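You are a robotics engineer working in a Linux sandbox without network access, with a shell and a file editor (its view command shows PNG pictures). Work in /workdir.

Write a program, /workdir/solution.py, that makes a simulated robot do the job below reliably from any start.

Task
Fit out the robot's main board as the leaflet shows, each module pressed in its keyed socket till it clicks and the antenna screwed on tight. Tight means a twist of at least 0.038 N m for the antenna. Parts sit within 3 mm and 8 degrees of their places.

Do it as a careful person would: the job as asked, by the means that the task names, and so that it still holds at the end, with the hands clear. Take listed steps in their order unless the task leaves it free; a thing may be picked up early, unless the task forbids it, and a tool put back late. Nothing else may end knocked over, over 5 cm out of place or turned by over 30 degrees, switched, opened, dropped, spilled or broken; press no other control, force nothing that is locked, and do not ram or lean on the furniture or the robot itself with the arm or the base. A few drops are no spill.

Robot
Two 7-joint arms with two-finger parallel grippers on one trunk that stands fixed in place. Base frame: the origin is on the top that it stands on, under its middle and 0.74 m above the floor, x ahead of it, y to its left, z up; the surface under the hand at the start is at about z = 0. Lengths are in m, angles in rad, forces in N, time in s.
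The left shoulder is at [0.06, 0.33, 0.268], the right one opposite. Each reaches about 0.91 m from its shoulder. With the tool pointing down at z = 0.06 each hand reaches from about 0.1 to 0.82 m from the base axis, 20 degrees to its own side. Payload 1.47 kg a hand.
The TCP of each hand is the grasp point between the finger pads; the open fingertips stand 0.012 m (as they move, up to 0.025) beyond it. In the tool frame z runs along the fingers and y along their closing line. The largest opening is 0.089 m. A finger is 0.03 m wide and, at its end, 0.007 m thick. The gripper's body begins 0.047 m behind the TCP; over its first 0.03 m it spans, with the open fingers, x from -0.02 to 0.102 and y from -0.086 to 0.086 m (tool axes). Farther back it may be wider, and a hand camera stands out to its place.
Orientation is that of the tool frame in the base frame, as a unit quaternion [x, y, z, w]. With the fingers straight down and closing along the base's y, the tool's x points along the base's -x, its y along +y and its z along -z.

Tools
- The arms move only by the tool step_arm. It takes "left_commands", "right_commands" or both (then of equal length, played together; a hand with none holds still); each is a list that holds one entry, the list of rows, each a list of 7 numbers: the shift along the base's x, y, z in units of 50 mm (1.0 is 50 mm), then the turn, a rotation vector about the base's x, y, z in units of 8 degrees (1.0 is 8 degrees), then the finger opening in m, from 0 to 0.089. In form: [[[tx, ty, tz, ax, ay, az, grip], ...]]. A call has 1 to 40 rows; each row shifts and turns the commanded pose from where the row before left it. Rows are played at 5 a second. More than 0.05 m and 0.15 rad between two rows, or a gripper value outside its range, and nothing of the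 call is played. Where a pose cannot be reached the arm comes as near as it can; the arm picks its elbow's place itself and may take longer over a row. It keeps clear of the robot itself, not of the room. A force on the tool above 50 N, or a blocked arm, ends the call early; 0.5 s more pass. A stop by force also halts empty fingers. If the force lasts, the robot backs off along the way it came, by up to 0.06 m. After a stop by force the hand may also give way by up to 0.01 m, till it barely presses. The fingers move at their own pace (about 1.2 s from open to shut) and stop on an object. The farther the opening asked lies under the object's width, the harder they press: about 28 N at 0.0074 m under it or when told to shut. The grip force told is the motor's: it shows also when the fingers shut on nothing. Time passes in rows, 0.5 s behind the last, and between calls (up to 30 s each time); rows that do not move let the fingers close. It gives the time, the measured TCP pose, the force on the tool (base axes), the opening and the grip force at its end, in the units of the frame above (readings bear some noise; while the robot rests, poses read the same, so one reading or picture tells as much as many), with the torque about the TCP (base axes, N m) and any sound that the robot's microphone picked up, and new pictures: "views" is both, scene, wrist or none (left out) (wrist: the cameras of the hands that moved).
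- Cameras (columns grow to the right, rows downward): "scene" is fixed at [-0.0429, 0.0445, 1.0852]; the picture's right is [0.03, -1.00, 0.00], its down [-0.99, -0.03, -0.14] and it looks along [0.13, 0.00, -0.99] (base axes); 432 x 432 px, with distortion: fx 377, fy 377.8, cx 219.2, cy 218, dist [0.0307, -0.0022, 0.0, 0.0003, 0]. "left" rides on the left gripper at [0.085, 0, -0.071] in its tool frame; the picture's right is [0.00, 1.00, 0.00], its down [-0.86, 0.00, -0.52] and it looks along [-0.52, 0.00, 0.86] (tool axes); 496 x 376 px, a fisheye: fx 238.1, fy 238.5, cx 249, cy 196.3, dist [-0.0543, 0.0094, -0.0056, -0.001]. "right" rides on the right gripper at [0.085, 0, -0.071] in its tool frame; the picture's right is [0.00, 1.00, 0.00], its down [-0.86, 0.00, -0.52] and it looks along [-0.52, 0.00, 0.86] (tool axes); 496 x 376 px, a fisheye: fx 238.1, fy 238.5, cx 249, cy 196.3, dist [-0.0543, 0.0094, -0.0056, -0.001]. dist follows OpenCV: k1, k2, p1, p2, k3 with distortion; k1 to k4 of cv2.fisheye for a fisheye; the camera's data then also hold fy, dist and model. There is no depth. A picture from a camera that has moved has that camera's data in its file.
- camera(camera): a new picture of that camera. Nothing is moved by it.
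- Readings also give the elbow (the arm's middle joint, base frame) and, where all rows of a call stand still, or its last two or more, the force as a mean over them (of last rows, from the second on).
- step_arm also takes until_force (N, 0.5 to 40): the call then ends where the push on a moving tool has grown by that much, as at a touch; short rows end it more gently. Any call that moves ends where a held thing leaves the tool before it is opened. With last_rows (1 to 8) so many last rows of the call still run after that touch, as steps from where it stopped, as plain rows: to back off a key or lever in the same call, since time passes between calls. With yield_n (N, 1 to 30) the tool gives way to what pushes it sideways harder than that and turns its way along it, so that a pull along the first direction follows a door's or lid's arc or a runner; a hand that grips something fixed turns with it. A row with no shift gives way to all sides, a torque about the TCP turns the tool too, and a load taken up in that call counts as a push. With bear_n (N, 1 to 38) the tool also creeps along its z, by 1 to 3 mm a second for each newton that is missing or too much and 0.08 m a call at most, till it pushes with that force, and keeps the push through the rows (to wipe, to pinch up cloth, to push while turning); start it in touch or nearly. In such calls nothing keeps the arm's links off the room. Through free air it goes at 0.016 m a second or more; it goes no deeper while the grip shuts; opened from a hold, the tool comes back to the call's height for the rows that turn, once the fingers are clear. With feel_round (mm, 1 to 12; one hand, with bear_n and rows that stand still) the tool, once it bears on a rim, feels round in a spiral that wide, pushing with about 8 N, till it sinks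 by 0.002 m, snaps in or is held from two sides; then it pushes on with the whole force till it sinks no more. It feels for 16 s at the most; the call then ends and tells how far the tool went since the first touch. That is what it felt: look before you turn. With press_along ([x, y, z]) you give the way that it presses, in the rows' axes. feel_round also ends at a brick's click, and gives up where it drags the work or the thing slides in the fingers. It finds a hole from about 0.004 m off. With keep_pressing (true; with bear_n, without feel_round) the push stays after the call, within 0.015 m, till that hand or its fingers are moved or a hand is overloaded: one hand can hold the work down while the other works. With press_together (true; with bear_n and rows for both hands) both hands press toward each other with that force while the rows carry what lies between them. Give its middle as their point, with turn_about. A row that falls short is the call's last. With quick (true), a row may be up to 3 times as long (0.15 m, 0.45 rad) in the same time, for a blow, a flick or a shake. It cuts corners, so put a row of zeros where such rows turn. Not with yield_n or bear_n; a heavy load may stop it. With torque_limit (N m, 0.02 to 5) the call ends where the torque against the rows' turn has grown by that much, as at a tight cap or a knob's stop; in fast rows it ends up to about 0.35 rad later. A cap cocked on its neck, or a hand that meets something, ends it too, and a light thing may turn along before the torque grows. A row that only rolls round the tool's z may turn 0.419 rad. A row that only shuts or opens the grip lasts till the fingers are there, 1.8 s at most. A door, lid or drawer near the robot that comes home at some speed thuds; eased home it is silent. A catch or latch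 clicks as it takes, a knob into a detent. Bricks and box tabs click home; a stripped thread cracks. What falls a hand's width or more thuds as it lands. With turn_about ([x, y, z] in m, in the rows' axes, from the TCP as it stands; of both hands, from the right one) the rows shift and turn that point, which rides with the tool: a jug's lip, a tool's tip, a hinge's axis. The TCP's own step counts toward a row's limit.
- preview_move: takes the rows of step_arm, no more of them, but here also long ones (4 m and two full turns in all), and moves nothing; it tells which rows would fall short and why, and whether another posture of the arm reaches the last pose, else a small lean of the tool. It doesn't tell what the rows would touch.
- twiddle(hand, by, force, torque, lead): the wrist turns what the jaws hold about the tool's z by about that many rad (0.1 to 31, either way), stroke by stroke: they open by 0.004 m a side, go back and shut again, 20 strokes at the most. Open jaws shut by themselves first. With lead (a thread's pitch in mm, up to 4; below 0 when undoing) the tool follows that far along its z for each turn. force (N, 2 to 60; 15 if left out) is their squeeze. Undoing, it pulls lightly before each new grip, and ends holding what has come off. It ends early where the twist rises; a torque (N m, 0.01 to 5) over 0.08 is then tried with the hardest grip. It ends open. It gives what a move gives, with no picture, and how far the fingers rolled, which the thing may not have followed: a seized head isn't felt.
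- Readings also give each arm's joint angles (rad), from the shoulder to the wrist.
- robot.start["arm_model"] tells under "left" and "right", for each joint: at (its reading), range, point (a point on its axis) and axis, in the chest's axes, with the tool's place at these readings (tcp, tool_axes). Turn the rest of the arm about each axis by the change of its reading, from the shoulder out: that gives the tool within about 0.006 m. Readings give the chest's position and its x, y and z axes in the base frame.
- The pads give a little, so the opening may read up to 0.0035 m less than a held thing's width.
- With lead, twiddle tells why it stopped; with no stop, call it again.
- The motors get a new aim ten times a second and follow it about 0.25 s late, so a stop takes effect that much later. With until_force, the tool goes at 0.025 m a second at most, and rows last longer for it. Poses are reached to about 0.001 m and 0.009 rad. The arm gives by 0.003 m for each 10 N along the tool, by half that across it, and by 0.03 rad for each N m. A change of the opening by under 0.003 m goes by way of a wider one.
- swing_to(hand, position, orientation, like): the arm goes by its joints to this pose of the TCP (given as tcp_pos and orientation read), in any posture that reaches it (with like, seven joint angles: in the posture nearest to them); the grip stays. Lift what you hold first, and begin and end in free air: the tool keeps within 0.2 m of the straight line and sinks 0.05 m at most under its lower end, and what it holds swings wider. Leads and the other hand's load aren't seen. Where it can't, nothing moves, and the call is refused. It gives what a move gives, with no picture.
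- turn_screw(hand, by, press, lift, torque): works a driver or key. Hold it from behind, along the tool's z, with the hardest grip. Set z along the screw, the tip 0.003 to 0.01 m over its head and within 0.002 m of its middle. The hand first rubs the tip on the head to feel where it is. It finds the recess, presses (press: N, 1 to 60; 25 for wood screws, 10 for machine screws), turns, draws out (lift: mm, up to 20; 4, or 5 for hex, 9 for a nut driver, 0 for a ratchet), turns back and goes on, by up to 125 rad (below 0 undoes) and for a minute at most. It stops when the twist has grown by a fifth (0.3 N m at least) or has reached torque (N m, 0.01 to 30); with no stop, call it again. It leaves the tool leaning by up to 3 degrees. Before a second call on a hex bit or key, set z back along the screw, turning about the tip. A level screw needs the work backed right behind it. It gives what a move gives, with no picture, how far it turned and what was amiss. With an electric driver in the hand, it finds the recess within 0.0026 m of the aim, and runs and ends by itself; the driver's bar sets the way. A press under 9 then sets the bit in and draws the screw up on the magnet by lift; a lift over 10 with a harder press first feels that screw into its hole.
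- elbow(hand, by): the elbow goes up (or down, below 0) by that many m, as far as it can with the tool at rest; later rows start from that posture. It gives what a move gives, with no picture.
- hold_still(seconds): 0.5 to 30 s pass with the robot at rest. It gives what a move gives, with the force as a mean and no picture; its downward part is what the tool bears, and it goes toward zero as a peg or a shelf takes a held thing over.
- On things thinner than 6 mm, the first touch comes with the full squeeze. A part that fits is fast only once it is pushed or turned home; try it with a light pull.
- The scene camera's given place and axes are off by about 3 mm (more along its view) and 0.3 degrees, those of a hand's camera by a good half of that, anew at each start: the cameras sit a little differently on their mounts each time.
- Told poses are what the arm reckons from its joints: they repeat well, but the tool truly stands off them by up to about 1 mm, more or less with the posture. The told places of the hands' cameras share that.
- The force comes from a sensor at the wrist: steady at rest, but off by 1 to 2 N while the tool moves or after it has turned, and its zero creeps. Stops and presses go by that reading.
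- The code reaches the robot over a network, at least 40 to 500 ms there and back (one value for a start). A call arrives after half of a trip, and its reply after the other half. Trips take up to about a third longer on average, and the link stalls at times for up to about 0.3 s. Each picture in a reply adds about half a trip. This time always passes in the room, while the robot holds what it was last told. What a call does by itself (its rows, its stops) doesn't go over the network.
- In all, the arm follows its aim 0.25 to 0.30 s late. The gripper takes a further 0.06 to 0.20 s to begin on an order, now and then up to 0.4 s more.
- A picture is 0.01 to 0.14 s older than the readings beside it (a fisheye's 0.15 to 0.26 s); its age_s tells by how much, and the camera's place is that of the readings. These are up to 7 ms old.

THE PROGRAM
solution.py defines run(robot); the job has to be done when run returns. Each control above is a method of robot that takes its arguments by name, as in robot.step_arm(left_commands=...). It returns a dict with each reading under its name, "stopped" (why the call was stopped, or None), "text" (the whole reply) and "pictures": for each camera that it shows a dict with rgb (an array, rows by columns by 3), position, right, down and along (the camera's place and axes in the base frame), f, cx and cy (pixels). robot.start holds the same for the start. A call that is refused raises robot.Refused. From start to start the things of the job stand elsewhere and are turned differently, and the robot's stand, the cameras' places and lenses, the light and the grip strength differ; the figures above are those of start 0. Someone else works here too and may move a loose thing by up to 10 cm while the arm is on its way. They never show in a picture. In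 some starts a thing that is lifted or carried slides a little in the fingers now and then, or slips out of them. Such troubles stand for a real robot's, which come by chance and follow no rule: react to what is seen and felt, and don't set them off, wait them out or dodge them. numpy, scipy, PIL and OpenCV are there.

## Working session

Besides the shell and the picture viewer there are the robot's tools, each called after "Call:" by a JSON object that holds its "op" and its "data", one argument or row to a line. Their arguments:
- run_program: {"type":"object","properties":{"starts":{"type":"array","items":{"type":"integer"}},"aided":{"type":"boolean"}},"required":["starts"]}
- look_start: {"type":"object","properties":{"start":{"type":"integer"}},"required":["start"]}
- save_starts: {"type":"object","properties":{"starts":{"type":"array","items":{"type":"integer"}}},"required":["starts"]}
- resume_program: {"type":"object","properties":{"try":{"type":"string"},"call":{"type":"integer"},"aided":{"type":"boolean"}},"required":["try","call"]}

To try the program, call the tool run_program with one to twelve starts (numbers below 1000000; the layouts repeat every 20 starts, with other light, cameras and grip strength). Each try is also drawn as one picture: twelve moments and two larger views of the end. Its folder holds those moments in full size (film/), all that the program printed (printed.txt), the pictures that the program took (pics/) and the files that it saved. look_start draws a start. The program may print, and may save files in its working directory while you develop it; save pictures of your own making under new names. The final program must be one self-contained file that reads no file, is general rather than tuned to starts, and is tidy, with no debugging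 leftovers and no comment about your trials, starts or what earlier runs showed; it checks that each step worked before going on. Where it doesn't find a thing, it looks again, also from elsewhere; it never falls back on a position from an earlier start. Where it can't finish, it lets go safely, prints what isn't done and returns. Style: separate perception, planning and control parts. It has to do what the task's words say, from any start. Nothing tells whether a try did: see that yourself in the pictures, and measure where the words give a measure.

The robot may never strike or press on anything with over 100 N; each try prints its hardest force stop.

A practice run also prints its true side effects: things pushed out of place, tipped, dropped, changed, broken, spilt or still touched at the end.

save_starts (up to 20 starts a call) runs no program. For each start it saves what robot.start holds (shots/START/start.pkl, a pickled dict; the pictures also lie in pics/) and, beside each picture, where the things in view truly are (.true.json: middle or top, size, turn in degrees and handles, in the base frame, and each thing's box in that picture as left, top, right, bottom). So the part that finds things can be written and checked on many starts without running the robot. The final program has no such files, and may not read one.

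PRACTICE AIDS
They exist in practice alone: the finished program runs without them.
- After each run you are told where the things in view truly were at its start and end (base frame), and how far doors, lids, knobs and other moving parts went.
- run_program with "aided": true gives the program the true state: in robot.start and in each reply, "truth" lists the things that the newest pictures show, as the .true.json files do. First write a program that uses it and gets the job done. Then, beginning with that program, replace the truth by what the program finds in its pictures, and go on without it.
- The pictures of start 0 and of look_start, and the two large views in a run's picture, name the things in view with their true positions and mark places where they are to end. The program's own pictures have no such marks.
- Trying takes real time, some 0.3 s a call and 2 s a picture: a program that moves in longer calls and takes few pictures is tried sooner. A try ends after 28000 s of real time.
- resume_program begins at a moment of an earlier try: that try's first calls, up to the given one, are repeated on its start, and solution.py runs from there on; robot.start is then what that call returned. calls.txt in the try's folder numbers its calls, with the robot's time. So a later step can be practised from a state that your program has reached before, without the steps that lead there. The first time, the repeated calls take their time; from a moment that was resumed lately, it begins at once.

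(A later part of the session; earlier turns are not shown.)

```bash
cd /workdir; cat src/55_grasp_planning.py src/70_arm.py src/75_rig.py
```

```text
# ======================================================================================
# Planning: how to take hold of a part, and where to bring it
# ======================================================================================

LEAST_GAP, AMPLE_GAP = 1 * MM, 6 * MM
LEAST_BITE = 3.2 * MM
FINGER_PLAYS = (7 * MM, 4.5 * MM, 2.5 * MM)
STEEPEST, STEEPEST_SEATING = 61 * DEG, 16 * DEG
MOST_MOVES = 4


@dataclass(eq=False)
class Grasp:
    """The tool's pose in a part's frame, and the faces that it squeezes."""
    tool: Pose
    grip: Grip


@dataclass(eq=False)
class Access:
    """Where the hand takes or leaves a part, how wide it opens there, and its straight way out."""
    tool: Pose
    opening: float
    way_out: np.ndarray

    @property
    def outside(self):
        return self.tool.shifted(self.way_out)


@dataclass(eq=False)
class Pick:
    arm: Kinematics
    grasp: Grasp
    access: Access
    moves: int


@dataclass(eq=False)
class Drop:
    """Where a held part is to go: into a seat, or else onto the mat."""
    pose: Pose
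    access: Access
    seat: int | None = None


def cheapest_first(candidates, complete, slack=0.0):
    """Yield (cost, result) by rising cost. Candidates are (cost so far, item); `complete` gives the rest."""
    done = []
    for count, (bound, item) in enumerate(sorted(candidates, key=lambda candidate: candidate[0])):
        while done and done[0][0] <= bound + slack:
            yield heapq.heappop(done)[::2]
        extra, result = complete(item)
        if extra < math.inf:
            heapq.heappush(done, (bound + extra, count, result))
    yield from (entry[::2] for entry in sorted(done))


def cheapest(options):
    return next(options, (math.inf, None))


def gap_cost(gap):
    return 1.2 * MM / np.clip(gap, 0.1 * MM, AMPLE_GAP) - 0.2


def tilt_of(tool):
    return angle_between(tool.R[:, 2], -Z)


def tool_turns(grip):
    """The tool's rotations in the part's frame that close along the grip's axis."""
    closing, a, b = np.roll(rotation(Z * grip.turn), -grip.axis, axis=1).T
    for angle, y in itertools.product(np.arange(0, 360, 5) * DEG, (closing, -closing)):
        z = math.cos(angle) * a + math.sin(angle) * b
        yield np.array([np.cross(y, z), y, z]).T


def holds(grip, R, poses, seating):
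    """(cost, place of the TCP) for a tool turned by R, with its fingertips above z = 0 in all poses."""
    x, y, z = (grip.face @ R).T
    tips, middles = (grid.ravel() for grid in np.meshgrid(z.min() + np.arange(4, 24, 1.25) * MM,
                                                          x.mean() + np.arange(-20, 21, 2) * MM))
    inward = np.minimum(PAD_HALF_WIDTH - np.abs(x - middles[:, None]), tips[:, None] - z)
    bite, touching = inward.max(axis=1), inward > 0
    share = touching / np.maximum(touching.sum(axis=1, keepdims=True), 1)
    centre = share @ grip.face
    span = np.sqrt(np.maximum(share @ (grip.face ** 2).sum(axis=1) - (centre ** 2).sum(axis=1), 0))
    fingertips = np.c_[middles, np.full(len(tips), y[0]), tips] @ R.T
    sweep = np.array([PAD_HALF_WIDTH, grip.width / 2 + 7 * MM, 0])
    gaps = np.array([pose(fingertips)[:, 2] - np.abs(pose.R[2] @ R) @ sweep for pose in poses])
    costs = (8 * MM / np.clip(bite, MM, 14 * MM) + 3 * MM / np.clip(span, MM, 7 * MM) + gap_cost(gaps).sum(axis=0)
             + np.abs(centre @ R[:, 0] - middles) / (40 * MM) + seating * np.linalg.norm(centre[:, :2], axis=1) / (5 * MM))
    usable = (bite > LEAST_BITE * (1 + seating / 2)) & (gaps.min(axis=0) > LEAST_GAP)
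    return zip(costs[usable], (fingertips - R[:, 2] * fingertip(grip.width))[usable])


def plan_access(kind, pose, grasp, obstacles):
    """The best way for the hand in to a part at a pose, and out with it: (cost, Access)."""
    tool, width = pose @ grasp.tool, grasp.grip.width
    gap = hand_body(width).clearance(obstacles, tool, AMPLE_GAP, LEAST_GAP)
    if gap < LEAST_GAP:
        return math.inf, None
    tips = tool([(x, 0, fingertip(width)) for x in (-PAD_HALF_WIDTH, PAD_HALF_WIDTH)])
    rubbing = min(kind.body.clearance(obstacles, pose), MM) - 1.5 * MM

    def complete(choice):
        play, way = choice
        length = max(0.02, (pose(kind.hull) @ way).max() - (tips @ way).min() + 0.008)
        open_gap, body = gap, hand_body(width + 2 * play)
        for shift in np.linspace(0, length, 4)[:, None] * way:
            open_gap = body.clearance(obstacles, tool.shifted(shift), open_gap, LEAST_GAP)
            if open_gap < LEAST_GAP or not kind.body.clears(obstacles, pose.shifted(shift / 2), rubbing):
                return math.inf, None
        return gap_cost(open_gap), Access(tool, width + 2 * play, length * way)

    ways = [(0.0, unit(Z - tool.R[:, 1] * tool.R[2, 1]))] + [(0.2, -tool.R[:, 2])] * (tilt_of(tool) > 12 * DEG)
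    return cheapest(cheapest_first([(cost + 2.5 * MM / play - 0.35, (play, way))
                                    for play in FINGER_PLAYS for cost, way in ways], complete))


class Planner:
    """Plans the handling of one part. A move is one pick and one drop; the last drop seats it."""

    def __init__(self, world, part, at_hand=None):
        self.world, self.part, self.kind, self.at_hand = world, part, part.kind, at_hand
        self.obstacles = {arm: world.obstacles(arm, [part]) for arm in world.arms}
        self.own_blocks = Obstacles(part.kind.blocks)
        self.effort = 0

    def rests_for(self, moves):
        """How the part may be put down if it is to be seated within that many moves, this one included."""
        highest = {2: 1 * DEG, 3: 105 * DEG}.get(moves, math.pi)
        return [down for down in self.kind.firm_rests if angle_between(down, -Z) <= highest]

    def picks(self, pose, moves, tries=6):
        """Yield picks of the part at a pose after which it can be seated in so many moves, best first."""
        goals = ([Pose(p=-Z * (PLUG_LENGTH if self.kind is not ANTENNA else MM))] if moves == 1
                 else [self.kind.resting(down, 0, 0, 0) for down in self.rests_for(moves)])
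        candidates = []
        for grip in self.kind.grips:
            for R, goal in itertools.product(tool_turns(grip), goals if grip.seats or moves > 1 else []):
                tilts = np.arccos(np.clip([-pose.R[2] @ R[:, 2], -goal.R[2] @ R[:, 2]], -1, 1))
                if tilts[0] < STEEPEST and tilts[1] < (STEEPEST_SEATING - 5 * DEG if moves == 1 else STEEPEST):
                    cost = 0.8 * (tilts ** 2).sum() + (moves == 1) * 5 * tilts[1] + 0.3 * (not grip.seats)
                    candidates += [(cost + 0.3 * (arm is not self.at_hand), (arm, grip, R, goal)) for arm in self.world.arms]
        options = cheapest_first(candidates, lambda choice: self.best_hold(pose, moves, *choice), slack=1.6)
        for _, pick in itertools.islice(options, tries):
            if next(self.drops(pick.arm, pick.grasp, moves), None):
                yield pick

    def best_hold(self, pose, moves, arm, grip, R, goal):
        """With the tool turned by R in the part's frame: (cost, Pick)."""
        obstacles, middle = self.obstacles[arm], Grasp(Pose(R, grip.face.mean(axis=0) - 0.025 * R[:, 2]), grip)
        strain = arm.strain(pose @ middle.tool, obstacles) if self.effort < 40000 else math.inf
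        if moves == 1 and strain < math.inf:
            strain += min(arm.strain(seat @ middle.tool, obstacles) for _, seat in self.seats())
        self.effort += 5
        if strain == math.inf:
            return math.inf, None
        floor = Obstacles([TABLE_BLOCK.placed(goal.inverse)])

        def complete(place):
            self.effort += 1
            grasp, hand = Grasp(Pose(R, place), grip), hand_body(grip.width)
            cost, access = plan_access(self.kind, pose, grasp, obstacles)
            if not (access and hand.clears(floor, grasp.tool, LEAST_GAP) and hand.clears(self.own_blocks, grasp.tool, -MM)):
                return math.inf, None
            return max(0.0, cost - gap_cost(hand.clearance(Obstacles([TABLE_BLOCK]), access.tool))), Pick(arm, grasp, access, moves)

        cost, pick = cheapest(cheapest_first(holds(grip, R, (pose, goal), moves == 1), complete, slack=0.15))
        return cost + strain, pick

    def seats(self):
        return [(seat, self.world.seat_pose(self.kind, seat) @ twin)
                for seat in self.world.free_seats(self.kind) for twin in self.kind.twins]

    def drop_at(self, arm, grasp, pose, seat=None):
        """(cost, Drop) for bringing the held part to a pose."""
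        self.effort += 5
        obstacles, tool = self.obstacles[arm], pose @ grasp.tool
        strain = arm.strain(tool, obstacles)
        cost, access = plan_access(self.kind, pose, grasp, obstacles) if strain < math.inf else (math.inf, None)
        if not access:
            return math.inf, None
        return cost + max(strain, arm.strain(access.outside, obstacles)), Drop(pose, access, seat)

    def drops(self, arm, grasp, moves, tries=6):
        """Yield drops of the held part after which it can be seated in time, best first. 0 moves: any drop."""
        if moves == 1:
            if grasp.grip.seats and tilt_of(grasp.tool) < STEEPEST_SEATING:
                options = cheapest_first([(0.0, choice) for choice in self.seats()],
                                         lambda choice: self.drop_at(arm, grasp, choice[1], choice[0]))
                yield from (drop for _, drop in options)
            return
        candidates, table = [], Obstacles([TABLE_BLOCK])
        for down in self.rests_for(moves):
            tool = self.kind.resting(down, 0, 0, 0) @ grasp.tool
            if tilt_of(tool) < STEEPEST + 5 * DEG and hand_body(grasp.grip.width).clears(table, tool, LEAST_GAP):
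                candidates += [(cost + angle_between(down, -Z) + tilt_of(tool), (down, *spot[:2], yaw * DEG))
                               for cost, spot in self.spots(arm, moves == 2) for yaw in range(0, 360, 30)]
        options = cheapest_first(candidates, lambda choice: self.drop_at(arm, grasp, self.kind.resting(*choice)), slack=0.5)
        for _, drop in itertools.islice(options, tries):
            if not moves or next(self.picks(drop.pose, moves - 1, tries=2), None):
                yield drop

    @functools.lru_cache(maxsize=8)
    def spots(self, arm, for_seating):
        """(cost, place) of roomy spots on the mat, within easy reach of this arm and of one that can seat the part."""
        places, top = MAP[::5, ::5].reshape(-1, 3) + 0.005 * Z, self.world.table.prisms[0]
        inside = (top.offsets[:-2] - places @ top.normals[:-2].T).min(axis=1)
        room = np.minimum(Obstacles(self.world.blocks([self.part])[1:]).distances(places).min(axis=0), inside - 0.03)
        stretch = {other: np.maximum(0, np.abs(other.radius(places) - 0.45) - 0.1) / 0.12 for other in self.world.arms}
        seaters = [other for other in self.world.arms if not for_seating
                   or any(abs(other.radius(seat.p) - 0.46) < 0.25 for _, seat in self.seats())]
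        worst = np.maximum(stretch[arm], np.min([stretch[other] for other in seaters or [arm]], axis=0))
        costs = 0.1 / np.clip(room, 0.001, 0.1) + 1.5 * worst ** 2 + np.linalg.norm(places - self.part.middle, axis=1)
        usable, chosen = (room > self.kind.shape.reach + 0.012) & (worst < 1.3), []
        while usable.any() and len(chosen) < 8:
            best = np.flatnonzero(usable)[np.argmin(costs[usable])]
            chosen.append((costs[best], places[best]))
            usable &= np.linalg.norm(places - places[best], axis=1) > 0.06
        return chosen

    def plans(self):
        """Yield ways to begin, those with the fewest moves first."""
        for moves in range(1, MOST_MOVES + 1):
            self.effort = 0
            yield from self.picks(self.part.pose, moves, tries=12 if moves == 1 else 5)
# ======================================================================================
# Control
# ======================================================================================

class Setback(Exception):
    """A step did not work as planned; whoever asked for it may try another way."""


def rows_along(start, poses, opening):
    return [[*((b.p - a.p) / 0.05), *(rotation_vector(b.R @ a.R.T) / (8 * DEG)), opening]
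            for a, b in zip([start] + poses, poses)]


class Arm:
    """One arm: its state as last read, and its plain moves."""

    def __init__(self, robot, name):
        start = robot.start
        self.robot, self.name = robot, name
        self.kinematics = Kinematics(start['arm_model'][name],
                                     Pose(np.array(start['chest axes']).T, start['chest position']))
        self.outward = math.copysign(65 * DEG, self.kinematics.foot[1])
        self.opening = WIDEST_OPENING
        self.biases = []
        self.held = None
        self.read(start)

    def read(self, reply):
        """Take in a reply. The camera's place is steadier than the TCP reading, so it leads."""
        self.reply = reply
        self.joints = np.array(reply[f'{self.name}_joint angles'])
        self.width = reply[f'{self.name}_gripper_width']
        self.tool = Pose.from_reading(reply[f'{self.name}_tcp_pos'], reply[f'{self.name}_orientation'])
        if self.name in reply['pictures']:
            self.view = View(reply['pictures'][self.name], self.width)
            self.biases.append(self.view.tool.p - self.tool.p)
            self.tool = self.view.tool
        else:
            self.tool = self.tool.shifted(np.mean(self.biases, axis=0))

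    def commands(self, rows):
        return {f'{self.name}_commands': [[[float(value) for value in row] for row in rows]]}

    def step(self, rows, **options):
        self.read(self.robot.step_arm(**self.commands(rows), **options))
        return self.reply

    def rest(self, count):
        return [[0] * 6 + [self.opening]] * count

    def can_follow(self, poses):
        """Ask the robot whether it reaches every pose of a path, clear of its own body."""
        stride = max(2, math.ceil(len(poses) / 39))
        rows = rows_along(self.tool, poses[::-stride][::-1], self.opening)
        try:
            return 'fall short' not in self.robot.preview_move(**self.commands(rows))['text']
        except self.robot.Refused:
            return False

    def follow(self, legs, look=False):
        """Move along straight legs, resting at each corner; with `look`, end with a picture."""
        rows, here = [], self.tool
        for leg in legs:
            rows += rows_along(here, leg, self.opening) + self.rest(1)
            here = leg[-1]
        rows += self.rest(1 if look or not rows else 0)
        for first in range(0, len(rows), 40):
            last = first + 40 >= len(rows)
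            reply = self.step(rows[first:first + 40], views='wrist' if look and last else 'none')
            if reply['stopped'] or 'out of reach' in reply['text']:
                raise Setback(f"the {self.name} arm was stopped on its way ({reply['stopped'] or 'out of reach'})")

    def parking_pose(self):
        turn = self.outward - self.kinematics.azimuth(self.tool.p)
        place = self.kinematics.foot + rotation(Z * self.outward) @ X * 0.42 + 0.33 * Z
        yaw = wrap(yaw_and_lean(self.tool.R)[0] + turn - self.outward - math.pi)
        return Pose(tool_rotation(np.clip(yaw, -2, 2) + self.outward + math.pi), place)

    @property
    def parked(self):
        return norm(self.tool.p - self.parking_pose().p) < 0.01

    def parked_blocks(self):
        return self.kinematics.blocks(self.kinematics.posture(self.parking_pose()))

    @property
    def body(self):
        """The hand with what it holds, in the tool frame."""
        if self.held:
            return hand_body(self.width) + self.held.part.kind.body.placed(self.held.pose)
        return hand_body(max(self.width, self.opening))

    def straighten(self, obstacles, drift=0.7):
        """The elbow drifts aside over many moves: bring it back up where there is room to."""
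        if abs(self.joints[2]) < drift:
            return
        posture, body = self.kinematics.posture(self.tool), self.body
        if posture is not None and all(body.clears(obstacles, self.kinematics.forward(joints)[0], TRAVEL_GAP)
                                       for joints in np.linspace(self.joints, posture, 12)):
            try:
                return self.read(self.robot.swing_to(
                    hand=self.name, position=list(self.reply[f'{self.name}_tcp_pos']),
                    orientation=list(self.reply[f'{self.name}_orientation']), like=posture.tolist()))
            except self.robot.Refused:
                pass
        if abs(math.sin(self.joints[1]) * math.sin(self.joints[2])) > 0.35:
            self.read(self.robot.elbow(hand=self.name, by=0.3))
class Rig:
    """Both arms in the room. One works at a time, while the other waits aside."""

    def __init__(self, robot):
        self.arms = [Arm(robot, 'left'), Arm(robot, 'right')]
        self.world = World([arm.kinematics.foot for arm in self.arms])

    def other(self, arm):
        return self.arms[arm is self.arms[0]]

    def obstacles(self, arm, without=None):
        """What the arm has to keep clear of, once the other one has gone aside."""
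        return Obstacles(self.world.blocks(without) + self.world.unexplored() + self.other(arm).parked_blocks)

    def route(self, arm, goal, obstacles, then=()):
        """A clear route to the goal from which the arm can also go on through the poses `then`."""
        for drift in (0.7, 0.15):
            arm.straighten(obstacles, drift)
            routes = plan_routes(arm.kinematics, arm.joints, arm.tool, goal, arm.body, obstacles)
            for legs in itertools.islice(routes, 2):
                poses = [pose for leg in legs for pose in leg] + list(then)
                if not poses or arm.can_follow(poses):
                    return legs
        return None

    def park(self, arm):
        """Send an arm aside. Returns whether it is there."""
        if not arm.parked:
            other = self.other(arm)
            obstacles = Obstacles(self.world.blocks() + self.world.unexplored() + other.kinematics.blocks(other.joints))
            legs = self.route(arm, arm.parking_pose(), obstacles)
            if legs is not None:
                arm.follow(legs)
                arm.straighten(obstacles, drift=0.4)
        return arm.parked

    def travel(self, arm, goal, look=False, then=()):
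        """Go to a tool pose by a clear route. Returns False, with the hand unmoved, if there is none."""
        if not self.park(self.other(arm)):
            return False
        legs = self.route(arm, goal, self.obstacles(arm, arm.held and arm.held.part), then)
        if legs is not None:
            arm.follow(legs, look)
        return legs is not None

    def rise(self):
        """Lift both hands above the leaflet, wherever it stands."""
        for arm in self.arms:
            goal = arm.tool.shifted(Z * max(0.0, LEAFLET_HEIGHT + 0.05 - arm.tool.p[2]))
            arm.follow([arm.kinematics.line(arm.tool, goal)], look=True)

    def look_at(self, target, distance, earlier=(), arms=None):
        """Take a picture of a point, from another side than the earlier views. None if no arm can."""
        blocks = self.world.blocks()
        outside = Obstacles(blocks).distances(target)[:, 0] > 0
        screens = Obstacles(itertools.compress(blocks, outside))
        options = []
        for arm in arms or self.arms:
            poses = plan_views(arm.kinematics, arm.tool, arm.body, target, distance,
                               [view.camera.p for view in earlier], self.obstacles(arm), screens)
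            options += [(cost + 1.5 * arm.parked, pose, arm) for cost, pose in itertools.islice(poses, 4)]
        for _, pose, arm in sorted(options, key=lambda option: option[0]):
            if self.travel(arm, pose, look=True):
                return arm.view
        return None
```

```bash
cd /workdir; cat collect.py ds.py devtruth.py t8.py t7.py
```

```text
import os; os.environ['OPENBLAS_NUM_THREADS']='1'
import sys; sys.path.insert(0,'/workdir')
from core import *; from devtruth import *
import pickle,time
np.set_printoptions(precision=3,suppress=True,linewidth=200)
def run(robot):
    rig=Rig(robot); log=[]; T={}; t0=time.time()
    def keep(tag,arm):
        r=arm.reply
        log.append(dict(tag=tag,arm=arm.name,pic=r['pictures'][arm.name],width=arm.width,joints={a.name:a.joints for a in rig.arms},truth=r['truth']))
        for t in r['truth']: T[(t['name'],tuple(t['centre']))]=t
        f.write('%s %s %s yaw %.0f %s %s real %.0f cpu %.0f\n'%(tag,arm.name,arm.tool.p,yaw_and_lean(arm.tool.R)[0]/DEG,arm.joints,r['time_s'],time.time()-t0,time.process_time())); f.flush()
    def look(tag,target,dist,earlier=()):
        try: v=rig.look_at(np.array(target),dist,earlier)
        except Setback as e: print('SETBACK',e); return None
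        if v is None: print('NOVIEW',tag,target); return None
        keep(tag,[a for a in rig.arms if a.view is v][0]); return v
    f=open('trace.txt','w')
    try:
        for t in robot.start['truth']: T[(t['name'],tuple(t['centre']))]=t
        rig.rise()
        for a in rig.arms: keep('rise',a)
        for y in (0.2,0.0,-0.2): look('high',(0.35,y,0),0.42)
        fill_world(rig.world,T.values()); B=rig.world.bench
        for i,x in enumerate((0.34,0.12,-0.12,-0.34)):
            for y in (0.15,-0.15)[::1 if i%2 else -1]: look('survey',B(np.array([x,y,0])),0.26)
        fill_world(rig.world,T.values())
        vs=[]
        for i in range(2):
            v=look('board',B(np.array([0,0,0.03])),0.15,vs); vs+=[v] if v else []
        for i,p in sorted(enumerate(rig.world.parts),key=lambda e:-e[1].middle[1]):
            vs=[]
            for k in range(3 if p.kind is not ANTENNA else 1):
                v=look(f'part {i} {p.kind.name}',p.middle,0.12,vs); vs+=[v] if v else []
    finally:
        pickle.dump(dict(log=log,truth=list(T.values()),start={k:v for k,v in robot.start.items() if k!='pictures'}),open('log.pkl','wb'))
        print(len(T),'things; real %.0f cpu %.0f'%(time.time()-t0,time.process_time()))
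import os; os.environ['OPENBLAS_NUM_THREADS']='1'
import pickle,glob,numpy as np,cv2
from mont import mont
def load(run):
    return pickle.load(open(f'/workdir/runs/{run}/log.pkl','rb'))
RUNS=['016_start%d'%s for s in (1,2,5,6,7,10,11,15)]+['013_start0','013_start2']
def bgr(a): return np.ascontiguousarray(a[...,::-1])
def closeups(D):
    """{(i,name): (truth, [log entries])}"""
    from core import View
    out={}
    T=[t for t in D['truth'] if t['name']!='leaflet']
    for l in D['log']:
        if l['tag'].startswith('part'):
            w=l['tag'].split(); i=int(w[1]); nm=' '.join(w[2:])
            t=T[i] if i<len(T) and T[i]['name']==nm else None
            if t is None: continue
            out.setdefault((i,nm),(t,[]))[1].append(l)
    return out
def crop(v,c,r=60,img=None):
    u=v.project(np.array(c)).astype(int)
    im=cv2.copyMakeBorder(bgr(v.rgb) if img is None else img,r+300,r+300,r+300,r+300,cv2.BORDER_CONSTANT)
    return im[u[1]+300:u[1]+300+2*r,u[0]+300:u[0]+300+2*r]
def overlay(s,shape,pose,r=None,scale=3,found=False,centre=None):
    from core import visible_edges,find_edges
    v=s.view; im=np.clip(bgr(v.rgb)*1.3,0,255).astype(np.uint8)
    c=pose(shape.middle) if centre is None else centre
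    if r: 
        u,w,_=v.project(c); x0,y0=int(u)-r,int(w)-r
        im=cv2.warpAffine(im,np.float32([[1,0,-x0],[0,1,-y0]]),(2*r,2*r))
    else: x0=y0=0
    im=cv2.resize(im,None,fx=scale,fy=scale,interpolation=cv2.INTER_CUBIC)
    P,A,c1,c2=visible_edges(shape,pose,s)
    u,w,_=v.project(P+s.shift)
    for a,b in zip(u,w):
        x,y=int((a-x0+.5)*scale),int((b-y0+.5)*scale)
        if 0<=x<im.shape[1]-1 and 0<=y<im.shape[0]-1: im[y:y+2,x:x+2]=(0,255,255)
    return im
def world_of(D):
    from core import World,Kinematics,Pose
    st=D['start']; ch=Pose(np.array(st['chest axes']).T,st['chest position'])
    return World([Kinematics(st["arm_model"][a],ch) for a in ('left','right')])
def calibrated(D):
    from core import View,mount_error
    E={a:np.median([mount_error(View(l['pic'],l['width'])) for l in [l for l in D['log'] if l['arm']==a][:5]],axis=0) for a in ('left','right')}
    for l in D['log']: l['view']=View(l['pic'],l['width'],E[l['arm']])
    return E
def fits():
    """yield (record, kind, pose, sightings, world)"""
    from core import View,Pose,Sighting,DEG
    from devtruth import KINDS
    F=pickle.load(open('/workdir/f1.pkl','rb'))+pickle.load(open('/workdir/f2.pkl','rb')); cur=None
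    for f in F:
        if f['run']!=cur:
            cur=f['run']; D=load(RUNS[cur]); C=closeups(D); W=world_of(D)
            a=[t for t in D['truth'] if t['name']=='antenna'][0]
            W.bench=Pose.flat(a['centre'][0]+.028,a['centre'][1]+.299,-90*DEG)
        if not f['ok']: continue
        k=KINDS[f['name']]; p=Pose(f['R'],f['p']); S=[]
        for l,sh in zip(C[(f['i'],f['name'])][1],f['shifts']):
            v=View(l['pic'],l['width'],f['E'][l['arm']]); s=Sighting(v,W.things()+v.hand,p(k.shape.middle),k.shape.reach+0.02); s.shift=sh; S.append(s)
        yield f,k,p,S,W
from core import *
KINDS={k.name:k for k in STEPS}
def all_truth(start):
    import json,glob
    T={}
    for f in glob.glob(f'/workdir/shots/{start}/pics/*.true.json'):
        for t in json.load(open(f))['things']: T[(t['name'],tuple(t['centre']))]=t
    return list(T.values())
def part_from_truth(t):
    k=KINDS[t['name']]; R=rotation(Z*t['yaw']*DEG)
    c=np.array(t['centre'])
    if t['tilt']<20: return Part(k,Pose(R,c-R@k.shape.middle),doubt=0.002)
    return Part(k,Pose(R,c-R@k.shape.middle),doubt=0.015)
def fill_world(world,T):
    world.parts=[]
    for t in T:
        if t['name']=='leaflet':
            P=Pose.flat(t['centre'][0],t['centre'][1],t['yaw']*DEG); world.leaflet=P@Pose(p=(0,-0.0965,0))
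        else: world.parts.append(part_from_truth(t))
        if t['name']=='antenna': world.bench=Pose.flat(t['centre'][0]+0.028,t['centre'][1]+0.299,-90*DEG)
from ds import *
from core import *
import time,sys
np.set_printoptions(precision=3,suppress=True,linewidth=220)
import os
def world_for(ri):
    fn=f'w{ri}.pkl'; D=load(RUNS[ri]); W=world_of(D)
    if not os.path.exists(fn):
        calibrated(D); vs=[l['view'] for l in D['log'] if l['tag'] in('rise','high','survey')]
        W.bench=find_bench(W,vs[:5]); W.leaflet=find_leaflet(W,vs[:5]); W.table=find_table(W,vs)
        W.parts.append(Part(ANTENNA,W.bench@Pose(p=ANTENNA_PIN))); find_parts(W,vs)
        if W.missing(): find_parts(W,vs)
        F=[f for f in pickle.load(open('f1.pkl','rb'))+pickle.load(open('f2.pkl','rb')) if f['run']==ri and f['ok']]
        for p in W.parts:
            for f in F:
                if f['name']==p.kind.name and norm(p.middle-f['truth']['centre'])<0.01: p.pose=settled(W,p.kind,Pose(f['R'],f['p']),[p])
        pickle.dump((W.bench,W.leaflet,W.table,[(p.kind.name,p.pose) for p in W.parts]),open(fn,'wb'))
    W.bench,W.leaflet,W.table,ps=pickle.load(open(fn,'rb')); K={k.name:k for k in STEPS}
    W.parts=[Part(K[n],p,doubt=0.0005) for n,p in ps]; W.bench=Pose.flat(*W.bench.p[:2],W.bench.yaw)
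    return W
if __name__=='__main__':
  for ri in map(int,sys.argv[1:]):
    W=world_for(ri); print(RUNS[ri],W.bench.p)
    for k in STEPS:
        for p in W.loose(k):
            while p.seat is None:
                t=time.time(); P=Planner(W,p); pick=next(P.plans(),None)
                if not pick: print('  NOPLAN',k.name,p.middle,'t %.1f'%(time.time()-t)); W.parts.remove(p); break
                drop=next(P.drops(pick.arm,pick.grasp,pick.moves)); a=pick.access
                if pick.moves>1 or time.time()-t>1 or tilt_of(a.tool)>.1: print('  %-9s %s tilt %3.0f: %s moves %d axis %d tilts %.0f/%.0f gap %.1f/%.1f play %.1f -> %s tilt %.0f t %.1f'%(k.name[:9],p.middle,angle_between(p.pose.R[:,2],Z)/DEG,'LR'[W.arms.index(pick.arm)],pick.moves,pick.grasp.grip.axis,tilt_of(a.tool)/DEG,tilt_of(drop.access.tool)/DEG,*[hand_body(x.opening).clearance(P.obstacles[pick.arm],x.tool)/MM for x in (a,drop.access)],(a.opening-pick.grasp.grip.width)/2/MM,drop.pose.p,angle_between(drop.pose.R[:,2],Z)/DEG,time.time()-t))
                p.pose,p.seat=drop.pose,drop.seat
from ds import *
from core import *
import time,sys
np.set_printoptions(precision=3,suppress=True,linewidth=220)
for ri in map(int,sys.argv[1:]):
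    r=RUNS[ri]; D=load(r); W=world_of(D); E=calibrated(D)
    vs=[l['view'] for l in D['log'] if l['tag'] in('rise','high','survey')]
    W.bench=find_bench(W,vs[:5]); W.leaflet=find_leaflet(W,vs[:5]); t0=time.time(); W.table=find_table(W,vs)
    W.parts.append(Part(ANTENNA,W.bench@Pose(p=ANTENNA_PIN)))
    find_parts(W,vs)
    print(r,'t %.0f'%(time.time()-t0),'missing',[k.name for k in W.missing()])
    for p in W.parts[1:]:
        t=min([t for t in D['truth'] if t['name']==p.kind.name],key=lambda t:norm(p.middle-t['centre']))
        tilt=angle_between(p.pose.R[:,2],Z)/DEG; d=norm(p.middle-t['centre']); ye=abs(wrap((p.pose.yaw-t['yaw']*DEG)*(2 if p.kind.reversible else 1)))/DEG
        if d>0.004 or abs(tilt-t['tilt'])>8 or (tilt<45 and ye>10): print('  OFF',p.kind.name,p.middle,'d %.1f tilt %.0f/%.0f yawerr %.0f'%(d/MM,tilt,t['tilt'],ye))
```

```bash
cd /workdir; ls start0/pics runs runs/016_start2 | head -80; ls v | tail -20; cat devlib2.py; python3 t8.py 0 1 2>&1 | tail -50
```

```text
runs:
002_start1
003_start0
004_start9
005_start9
006_start9
007_start9
008_start9
009_start9
010_start9
011_start9
012_start0
012_start3
012_start9
013_start0
013_start2
014_start2
015_start2
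016_start1
016_start10
016_start11
016_start15
016_start2
016_start5
016_start6
016_start7

runs/016_start2:
calls.txt
film
film.png
log.pkl
pics
printed.txt
solution.py
trace.txt

start0/pics:
000_left.json
000_left.png
000_right.json
000_right.png
000_scene.json
000_scene.png
a1.png
a2.png
a3.png
a4.png
a5.png
a6.png
a7.png
a8.png
a9.png
b.png
b0.png
b3.png
left.png
m.png
right.png
sc0.png
sc1.png
sc2.png
sc3.png
scene.png
import numpy as np, pickle, time
from scipy.spatial.transform import Rotation as Rot
from devlib import rot, Rdown, tipz, BASE, extra
def exp(v): return Rot.from_rotvec(v).as_matrix()
def logr(R): return Rot.from_matrix(R).as_rotvec()
def split(R):
    z=R[:,2]; ax=np.cross([0,0,-1.],z); s=np.linalg.norm(ax)
    t=ax/s*np.arctan2(s,-z[2]) if s>1e-9 else np.zeros(3)
    V=exp(-t)@R
    return np.degrees(np.arctan2(-V[0,1],V[1,1])),t
class Arm:
    LOG=[]
    def __init__(s, robot, name):
        s.r, s.n = robot, name; s.side=1 if name=='left' else -1
        s.upd(robot.start); s.grip = 0.089
    def upd(s, d):
        s.p = np.array(d[s.n+'_tcp_pos']); s.R = Rot.from_quat(d[s.n+'_orientation']).as_matrix(); s.q=np.array(d[s.n+'_joint angles']); s.last = d
    def az(s,p): return np.degrees(np.arctan2(p[1]-s.side*0.33,p[0]-0.06))
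    def step(s,rows,**kw):
        t=time.time(); q0=s.q; p0,R0=s.p,s.R; t0=s.last['time_s']
        d = s.r.step_arm(**{s.n+'_commands':[[list(map(float,r)) for r in rows]]}, **kw); s.upd(d)
        Arm.LOG.append(dict(arm=s.n,q0=q0,p0=p0,R0=R0,rows=rows,q1=s.q,p1=s.p,R1=s.R,real=time.time()-t,t=d['time_s'],kw=kw,text=extra(d)))
        return d
    def go(s,p,R=None,v=0.045,grip=None,**kw):
        if grip is not None: s.grip=grip
        p=np.array(p,float); R=s.R if R is None else R
        y0,t0=split(s.R); y1,t1=split(R)
        mid=s.az(s.p)+s.side*180 - s.side*0
        y0=s.az(s.p)+s.side*np.degrees(s.q[6]+np.pi)+((y0-(s.az(s.p)+s.side*np.degrees(s.q[6]+np.pi))+180)%360-180)
        c=s.az(p)+s.side*175; y1=c+(y1-c+180)%360-180
        if abs((y1-y0+180)%360-180)<8: y1=y0+(y1-y0+180)%360-180
        n=int(max(1,np.ceil(np.linalg.norm(p-s.p)/v),np.ceil((abs(np.radians(y1-y0))+np.linalg.norm(t1-t0))/0.14)))
        Rs=[exp(t0+(t1-t0)*i/n)@Rdown(y0+(y1-y0)*i/n) for i in range(n+1)]
        rows=[list((p-s.p)/n/0.05)+list(logr(Rs[i+1]@Rs[i].T)/np.radians(8))+[s.grip] for i in range(n)]
        while len(rows)>40: s.step(rows[:40]); rows=rows[40:]
        d=s.step(rows,**kw)
        if (np.linalg.norm(s.p-p)>0.003 and 'until_force' not in kw) or extra(d): print('  go?',s.n,np.round(p,3),np.round(s.p,3),s.q,[e[:150] for e in extra(d)])
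        return d
    def setgrip(s,w,**kw):
        s.grip=w; return s.step([[0]*6+[w]],**kw)
    def say(s,tag,d):
        print('  ',tag,'t',d['time_s'],np.round(s.p*1000,1),'F',d.get(s.n+'_mean force',d[s.n+'_ft_force']),'T',d[s.n+'_torque'],'w',d[s.n+'_gripper_width'],[e.split('; the commanded')[0].replace('stopped in ','').replace('the force on the tool changed by as much as was asked','force') for e in extra(d)] or '')
016_start1 [ 0.329 -0.05   0.   ]
  fuse      [0.427 0.112 0.004] tilt  88: L moves 2 axis 0 tilts 28/60 gap 1.4/4.7 play 4.5 -> [ 0.54  0.36 -0.  ] tilt 0 t 0.4
  driver ca [0.226 0.252 0.007] tilt  92: R moves 3 axis 1 tilts 3/5 gap 3.8/5.0 play 7.0 -> [0.122 0.17  0.005] tilt 90 t 1.6
  driver ca [0.14  0.18  0.006] tilt  90: R moves 2 axis 1 tilts 30/60 gap 3.9/4.2 play 7.0 -> [ 0.14  0.18 -0.  ] tilt 0 t 1.0
  driver ca [0.313 0.07  0.023] tilt   8: R moves 1 axis 0 tilts 8/0 gap 10.6/8.5 play 7.0 -> [ 0.304 -0.114  0.027] tilt 0 t 0.0
  radio mod [ 0.201 -0.237  0.011] tilt 134: R moves 3 axis 1 tilts 24/18 gap 6.1/7.1 play 7.0 -> [ 0.349 -0.506  0.011] tilt 92 t 1.2
  radio mod [ 0.36  -0.5    0.011] tilt  92: R moves 2 axis 1 tilts 32/60 gap 5.3/3.9 play 7.0 -> [ 0.48 -0.5  -0.  ] tilt 0 t 0.6
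016_start2 [ 0.231 -0.001  0.   ]
  gyro modu [0.016 0.108 0.008] tilt   0: L moves 2 axis 0 tilts 15/15 gap 2.5/4.1 play 7.0 -> [-0.04  0.1  -0.  ] tilt 0 t 1.2
  fuse      [0.11  0.191 0.003] tilt  90: R moves 2 axis 0 tilts 60/30 gap 2.3/4.1 play 7.0 -> [ 0.42 -0.3  -0.  ] tilt 0 t 0.3
  fuse      [0.17  0.112 0.013] tilt 180: L moves 3 axis 1 tilts 30/60 gap 2.4/5.9 play 7.0 -> [ 0.026 -0.16   0.014] tilt 90 t 2.6
  fuse      [ 0.04  -0.16   0.015] tilt  90: L moves 2 axis 1 tilts 45/45 gap 8.0/5.0 play 7.0 -> [-0.04 -0.1  -0.  ] tilt 0 t 0.5
  driver ca [0.084 0.004 0.02 ] tilt   0: L moves 2 axis 0 tilts 30/30 gap 3.8/14.1 play 7.0 -> [ 0.06 -0.1  -0.  ] tilt 0 t 3.0
  driver ca [ 0.06  -0.1    0.021] tilt   0: R moves 1 axis 0 tilts 10/10 gap 3.9/16.1 play 4.5 -> [0.256 0.063 0.027] tilt 0 t 0.1
  driver ca [0.229 0.12  0.01 ] tilt  83: R moves 3 axis 1 tilts 8/0 gap 4.6/5.7 play 7.0 -> [ 0.42  -0.279  0.006] tilt 90 t 2.3
  driver ca [ 0.42  -0.3    0.006] tilt  90: R moves 2 axis 1 tilts 40/50 gap 3.8/10.8 play 7.0 -> [ 0.42 -0.3  -0.  ] tilt 0 t 0.3
  driver ca [0.081 0.166 0.02 ] tilt   0: L moves 2 axis 0 tilts 20/20 gap 11.2/21.5 play 7.0 -> [ 0.06 -0.1  -0.  ] tilt 0 t 0.3
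  driver ca [ 0.06  -0.1    0.021] tilt   0: R moves 1 axis 0 tilts 10/10 gap 2.5/17.2 play 7.0 -> [ 0.206 -0.065  0.027] tilt 0 t 0.1
  radio mod [ 0.219 -0.413  0.012] tilt   0: R moves 2 axis 1 tilts 20/20 gap 5.5/6.5 play 7.0 -> [ 0.38 -0.46 -0.  ] tilt 0 t 0.3
  antenna   [ 0.202 -0.299  0.039] tilt   0: L moves 2 axis 0 tilts 15/15 gap 5.6/2.2 play 7.0 -> [ 0.1  -0.16 -0.  ] tilt 0 t 4.6
```

View /workdir/start0/pics/000_scene.png

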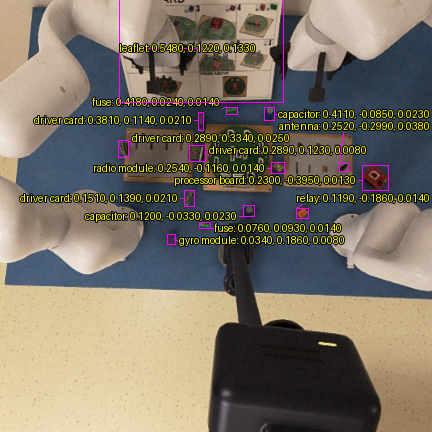

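```bash
cd /workdir; head -12 runs/016_start2/calls.txt | cut -c1-220; ls runs/016_start2/pics | head -6; cat runs/016_start2/pics/$(ls runs/016_start2/pics | grep json | sed -n 6p) | head -c 700; echo; df -h . | tail -1; du -sh runs; cat runs/010_start9/printed.txt | cut -c1-420 | tail -22; cat runs/011_start9/printed.txt | cut -c1-420 | tail -22
```

```text
1 1.3 s step_arm
2 3.2 s step_arm
3 4.6 s elbow
4 5.0 s preview_move
5 9.4 s step_arm
6 11.9 s swing_to
7 12.2 s preview_move
8 21.0 s step_arm
9 29.7 s step_arm
10 33.0 s step_arm
11 36.5 s swing_to
12 36.6 s preview_move
000_left.json
000_left.png
000_right.json
000_right.png
000_scene.json
000_scene.png
{"position": [0.2186, 0.1013, 0.3851], "right": [-1.0, -0.0019, 0.0003], "down": [-0.0016, 0.8568, 0.5155], "along": [-0.0013, 0.5155, -0.8568], "f": 238.1, "cx": 249.0, "cy": 196.3, "fy": 238.5, "dist": [-0.0543, 0.0094, -0.0056, -0.001], "model": "fisheye", "age_s": 0.19}
/dev/vda        252G  2.1G   80G   3% /
580M	runs
   start t 122.3 [340.8  50.2  98.8] F [0.04, -0.55, 0.55] T [0.03, -0.03, -0.01] w 0.0127 
   twiddle t 141.4 [341.   50.3  98.2] F [-1.01, -5.1, 5.7] T [0.76, -0.09, -0.02] w 0.0199 ['fingers rolled: 6.301', 'strokes: 3']
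1.147 23.30379343032837
      [([0.342, 0.05, 0.06], -89.0, 2, [0.047, 0.074]), ([0.342, 0.051, 0.096], 109.0, 2, [0.068, 0.124])]
   twiddle t 169.8 [341.9  50.4  97. ] F [-0.98, -5.0, 5.65] T [0.74, -0.08, -0.01] w 0.0199 ['fingers rolled: 6.301', 'strokes: 4']
1.175 24.239306688308716
      [([0.342, 0.05, 0.06], -90.0, 1, [0.047, 0.073]), ([0.342, 0.051, 0.095], 108.0, 1, [0.068, 0.123])]
   twiddle t 205.4 [341.4  50.3  97.7] F [-1.04, -4.02, 4.54] T [0.6, -0.08, -0.01] w 0.0204 ['fingers rolled: 5.55', 'strokes: 5', 'stopped: the twist at the wrist rose to the torque asked for']
0.148 31.950335025787354
      [([0.342, 0.05, 0.06], -91.0, 1, [0.047, 0.074]), ([0.342, 0.051, 0.095], 114.0, 1, [0.067, 0.122])]
11 yaw -128.9 [0.69, -0.13, 0.12] [-0.8, -5.9, 8.4] [-0.96, -5.9, 8.14] []
12 yaw -135.8 [0.73, -0.22, 0.09] [0.9, -3.8, 7.7] [0.55, -4.42, 7.65] []
13 yaw -142.1 [0.74, -0.27, 0.04] [1.9, -5.5, 8.3] [2.11, -5.39, 8.04] []
14 yaw -148.6 [0.65, -0.2, 0.07] [0.4, -6.7, 9.3] [0.67, -6.54, 9.31] []
15 yaw -154.8 [0.67, -0.18, 0.13] [0.9, -6.8, 9.3] [1.01, -6.8, 9.34] []
16 yaw -161.1 [0.67, -0.17, 0.11] [0.4, -6.9, 9.8] [0.62, -6.97, 9.6] []
17 yaw -167.7 [0.71, -0.18, 0.07] [1.6, -5.4, 8.3] [1.51, -5.71, 8.6] []
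18 yaw -174.2 [0.69, -0.16, 0.03] [0.4, -7.3, 9.5] [0.54, -7.35, 9.55] []
19 yaw 179.2 [0.7, -0.21, 0.08] [1.9, -7.2, 9.1] [2.11, -7.3, 9.16] []
      [([0.342, 0.05, 0.06], -95.0, 1), ([0.341, 0.051, 0.094], 105.0, 1)]
20 yaw 173.0 [0.66, -0.14, 0.1] [1.2, -8.5, 9.6] [1.26, -8.82, 9.7] []
21 yaw 166.8 [0.67, -0.13, 0.08] [0.1, -6.5, 9.4] [0.09, -6.8, 9.55] []
22 yaw 160.1 [0.71, -0.1, 0.04] [0.6, -7.2, 9.5] [0.44, -7.16, 9.53] []
23 yaw 153.9 [0.65, -0.08, 0.03] [-1.0, -7.9, 10.5] [-0.85, -8.07, 10.69] []
24 yaw 147.6 [0.67, -0.14, 0.08] [0.4, -7.6, 9.5] [0.25, -7.76, 9.59] []
25 yaw 141.1 [0.7, -0.08, 0.12] [-0.9, -5.9, 8.8] [-0.86, -6.32, 8.91] []
26 yaw 134.9 [0.62, -0.09, 0.08] [-1.1, -8.6, 10.2] [-1.05, -8.53, 10.12] []
27 yaw 128.3 [0.58, -0.1, 0.02] [-1.1, -7.6, 9.5] [-1.05, -7.69, 9.71] []
28 yaw 121.8 [0.62, -0.08, 0.06] [-0.3, -4.9, 8.5] [-0.9, -5.51, 8.77] []
29 yaw 115.7 [0.65, -0.11, 0.12] [-0.2, -4.7, 8.2] [-0.06, -4.74, 8.31] []
      [([0.342, 0.05, 0.06], -94.0, 1), ([0.342, 0.051, 0.094], 105.0, 1)]
      [([0.342, 0.05, 0.06], -94.0, 1), ([0.342, 0.051, 0.094], 105.0, 1)]
```

```bash
cd /workdir; cat runs/009_start9/printed.txt | cut -c1-520 | tail -32; sed -n 1,200p runs/010_start9/solution.py | tail -30 | cut -c1-220; cat runs/008_start9/printed.txt | cut -c1-420 | tail -12
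```

```text
   radio module t 77.6 [478.9 -26.5  34.4] F [-0.85, -4.34, 4.94] T [0.64, -0.08, -0.01] w 0.0221 
   touch t 84.9 [341.9  49.7  86.7] F [0.2, -0.1, -0.6] T [0.0, 0.0, 0.01] w 0.0221 ['row 7 (right hand): force']
   feel t 93.7 [341.   49.3  81.2] F [0.14, -0.96, 7.57] T [-0.03, 0.04, 0.0] w 0.0221 ['the right tool went since the first touch: [-0.001, -0.0006, -0.0043]', 'heard: snap', 'row 3 (right hand): it sank and bears again, or is held from two sides']
   open t 95.3 [341.   49.2  81.1] F [0.1, 0.11, -0.15] T [-0.01, 0.03, 0.0] w 0.03 
      [([0.342, 0.05, 0.06], -90.0, 1, [0.047, 0.073], {})]
   antenna t 101.9 [ 302.1 -249.    40.7] F [0.14, 0.02, -0.11] T [0.01, 0.01, 0.0] w 0.0127 
      [([0.343, 0.051, 0.105], 110.0, 0, [0.077, 0.132], {})]
post top at tcp z 0.1027
   touch t 112.4 [342.6  50.2 103.3] F [0.1, 0.1, 0.3] T [0.0, 0.01, -0.01] w 0.0127 ['row 6 (right hand): force']
      [([0.344, 0.051, 0.101], 110.0, 0, [0.073, 0.128], {})]
   feel t 121.5 [340.8  50.3  98.9] F [0.05, 0.03, 4.71] T [0.02, -0.03, -0.01] w 0.0127 ['the right tool went since the first touch: [-0.002, -0.0001, -0.0041]', 'row 3 (right hand): it sank and bears again, or is held from two sides']
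      [([0.342, 0.051, 0.097], 110.0, 2, [0.069, 0.124], {})]
   turn t 124.8 [341.3  50.4  98.8] F [1.3, -0.43, 1.99] T [0.36, -0.12, -0.01] w 0.0127 
   turn t 127.2 [341.8  49.7  98.7] F [2.64, -2.33, 2.71] T [0.67, -0.25, -0.02] w 0.0127 
   turn t 129.7 [342.   48.9  98.7] F [2.55, -5.79, 2.3] T [0.7, -0.22, -0.02] w 0.0127 
   turn t 132.1 [341.1  48.9  98.7] F [-0.13, -7.96, 1.78] T [0.64, -0.14, 0.0] w 0.0127 
   turn t 134.9 [340.6  49.8  98.9] F [-2.08, -6.74, 4.21] T [0.51, 0.0, 0.01] w 0.0127 
      [([0.341, 0.052, 0.097], -170.0, 3, [0.069, 0.124], {})]
import sys; sys.path.insert(0,'/workdir')
from devlib2 import *
def run(robot):
    a=Arm(robot,'right'); a.grip=0.0
    def tr():
        d=robot.camera(camera='right'); print('     ',[(t['centre'],t['yaw'],t['tilt'],t['foot_top_z']) for t in d['truth'] if t['name'] in('antenna','radio module')])
    a.say('start',robot.start)
    for i in range(4):
        t=time.time(); d=robot.twiddle(hand='right',by=6.3,force=15,torque=0.05,lead=0.7); a.upd(d); a.say('twiddle',d); print(a.q[6],time.time()-t); tr()
        if 'twist' in d['text'] and 'no stop' not in d['text'] and i>1: break
   touch t 123.8 [270.6  85.6  70. ] F [0.2, -0.7, -0.6] T [0.02, 0.01, -0.01] w 0.0084 ['row 7 (left hand): force']
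   feel t 134.3 [271.1  86.4  64.9] F [-0.58, -1.11, 7.65] T [0.08, 0.01, 0.0] w 0.0084 ['the left tool went since the first touch: [0.0006, 0.001, -0.0039]', 'heard: snap', 'row 3 (left hand): it sank and bears again, or is held from two sides']
   open t 135.9 [271.2  86.4  64.9] F [0.18, -0.21, -0.04] T [0.05, 0.04, 0.0] w 0.0163 
[([0.27, 0.087, 0.041], -90.0, 2, [0.027, 0.055])]
   driver card t 143.5 [467.4  98.9  46.7] F [0.13, 0.12, 0.58] T [-0.05, 0.0, -0.01] w 0.0108 
   expect rim at tcp z 79.7
   touch t 156.1 [355.1 114.4  79.2] F [0.5, -0.1, -0.7] T [-0.01, -0.04, -0.01] w 0.0108 ['row 6 (left hand): force']
   feel t 163.7 [353.  112.8  75.6] F [-1.13, 1.55, 7.66] T [-0.04, 0.04, -0.01] w 0.0108 ['the left tool went since the first touch: [-0.0025, -0.0014, -0.0022]', 'row 3 (left hand): it sank and bears again, or is held from two sides']
   open t 165.3 [353.  112.8  75.6] F [-0.07, 0.33, 0.02] T [-0.06, -0.04, -0.01] w 0.0187 
[([0.354, 0.113, 0.05], -89.0, 3, [0.028, 0.072])]
   antenna t 176.0 [ 302.1 -248.9   66.5] F [-0.02, 0.13, -0.02] T [-0.02, -0.01, 0.0] w 0.0091 
off 0.05550000000000001 real 180.3046498298645
```

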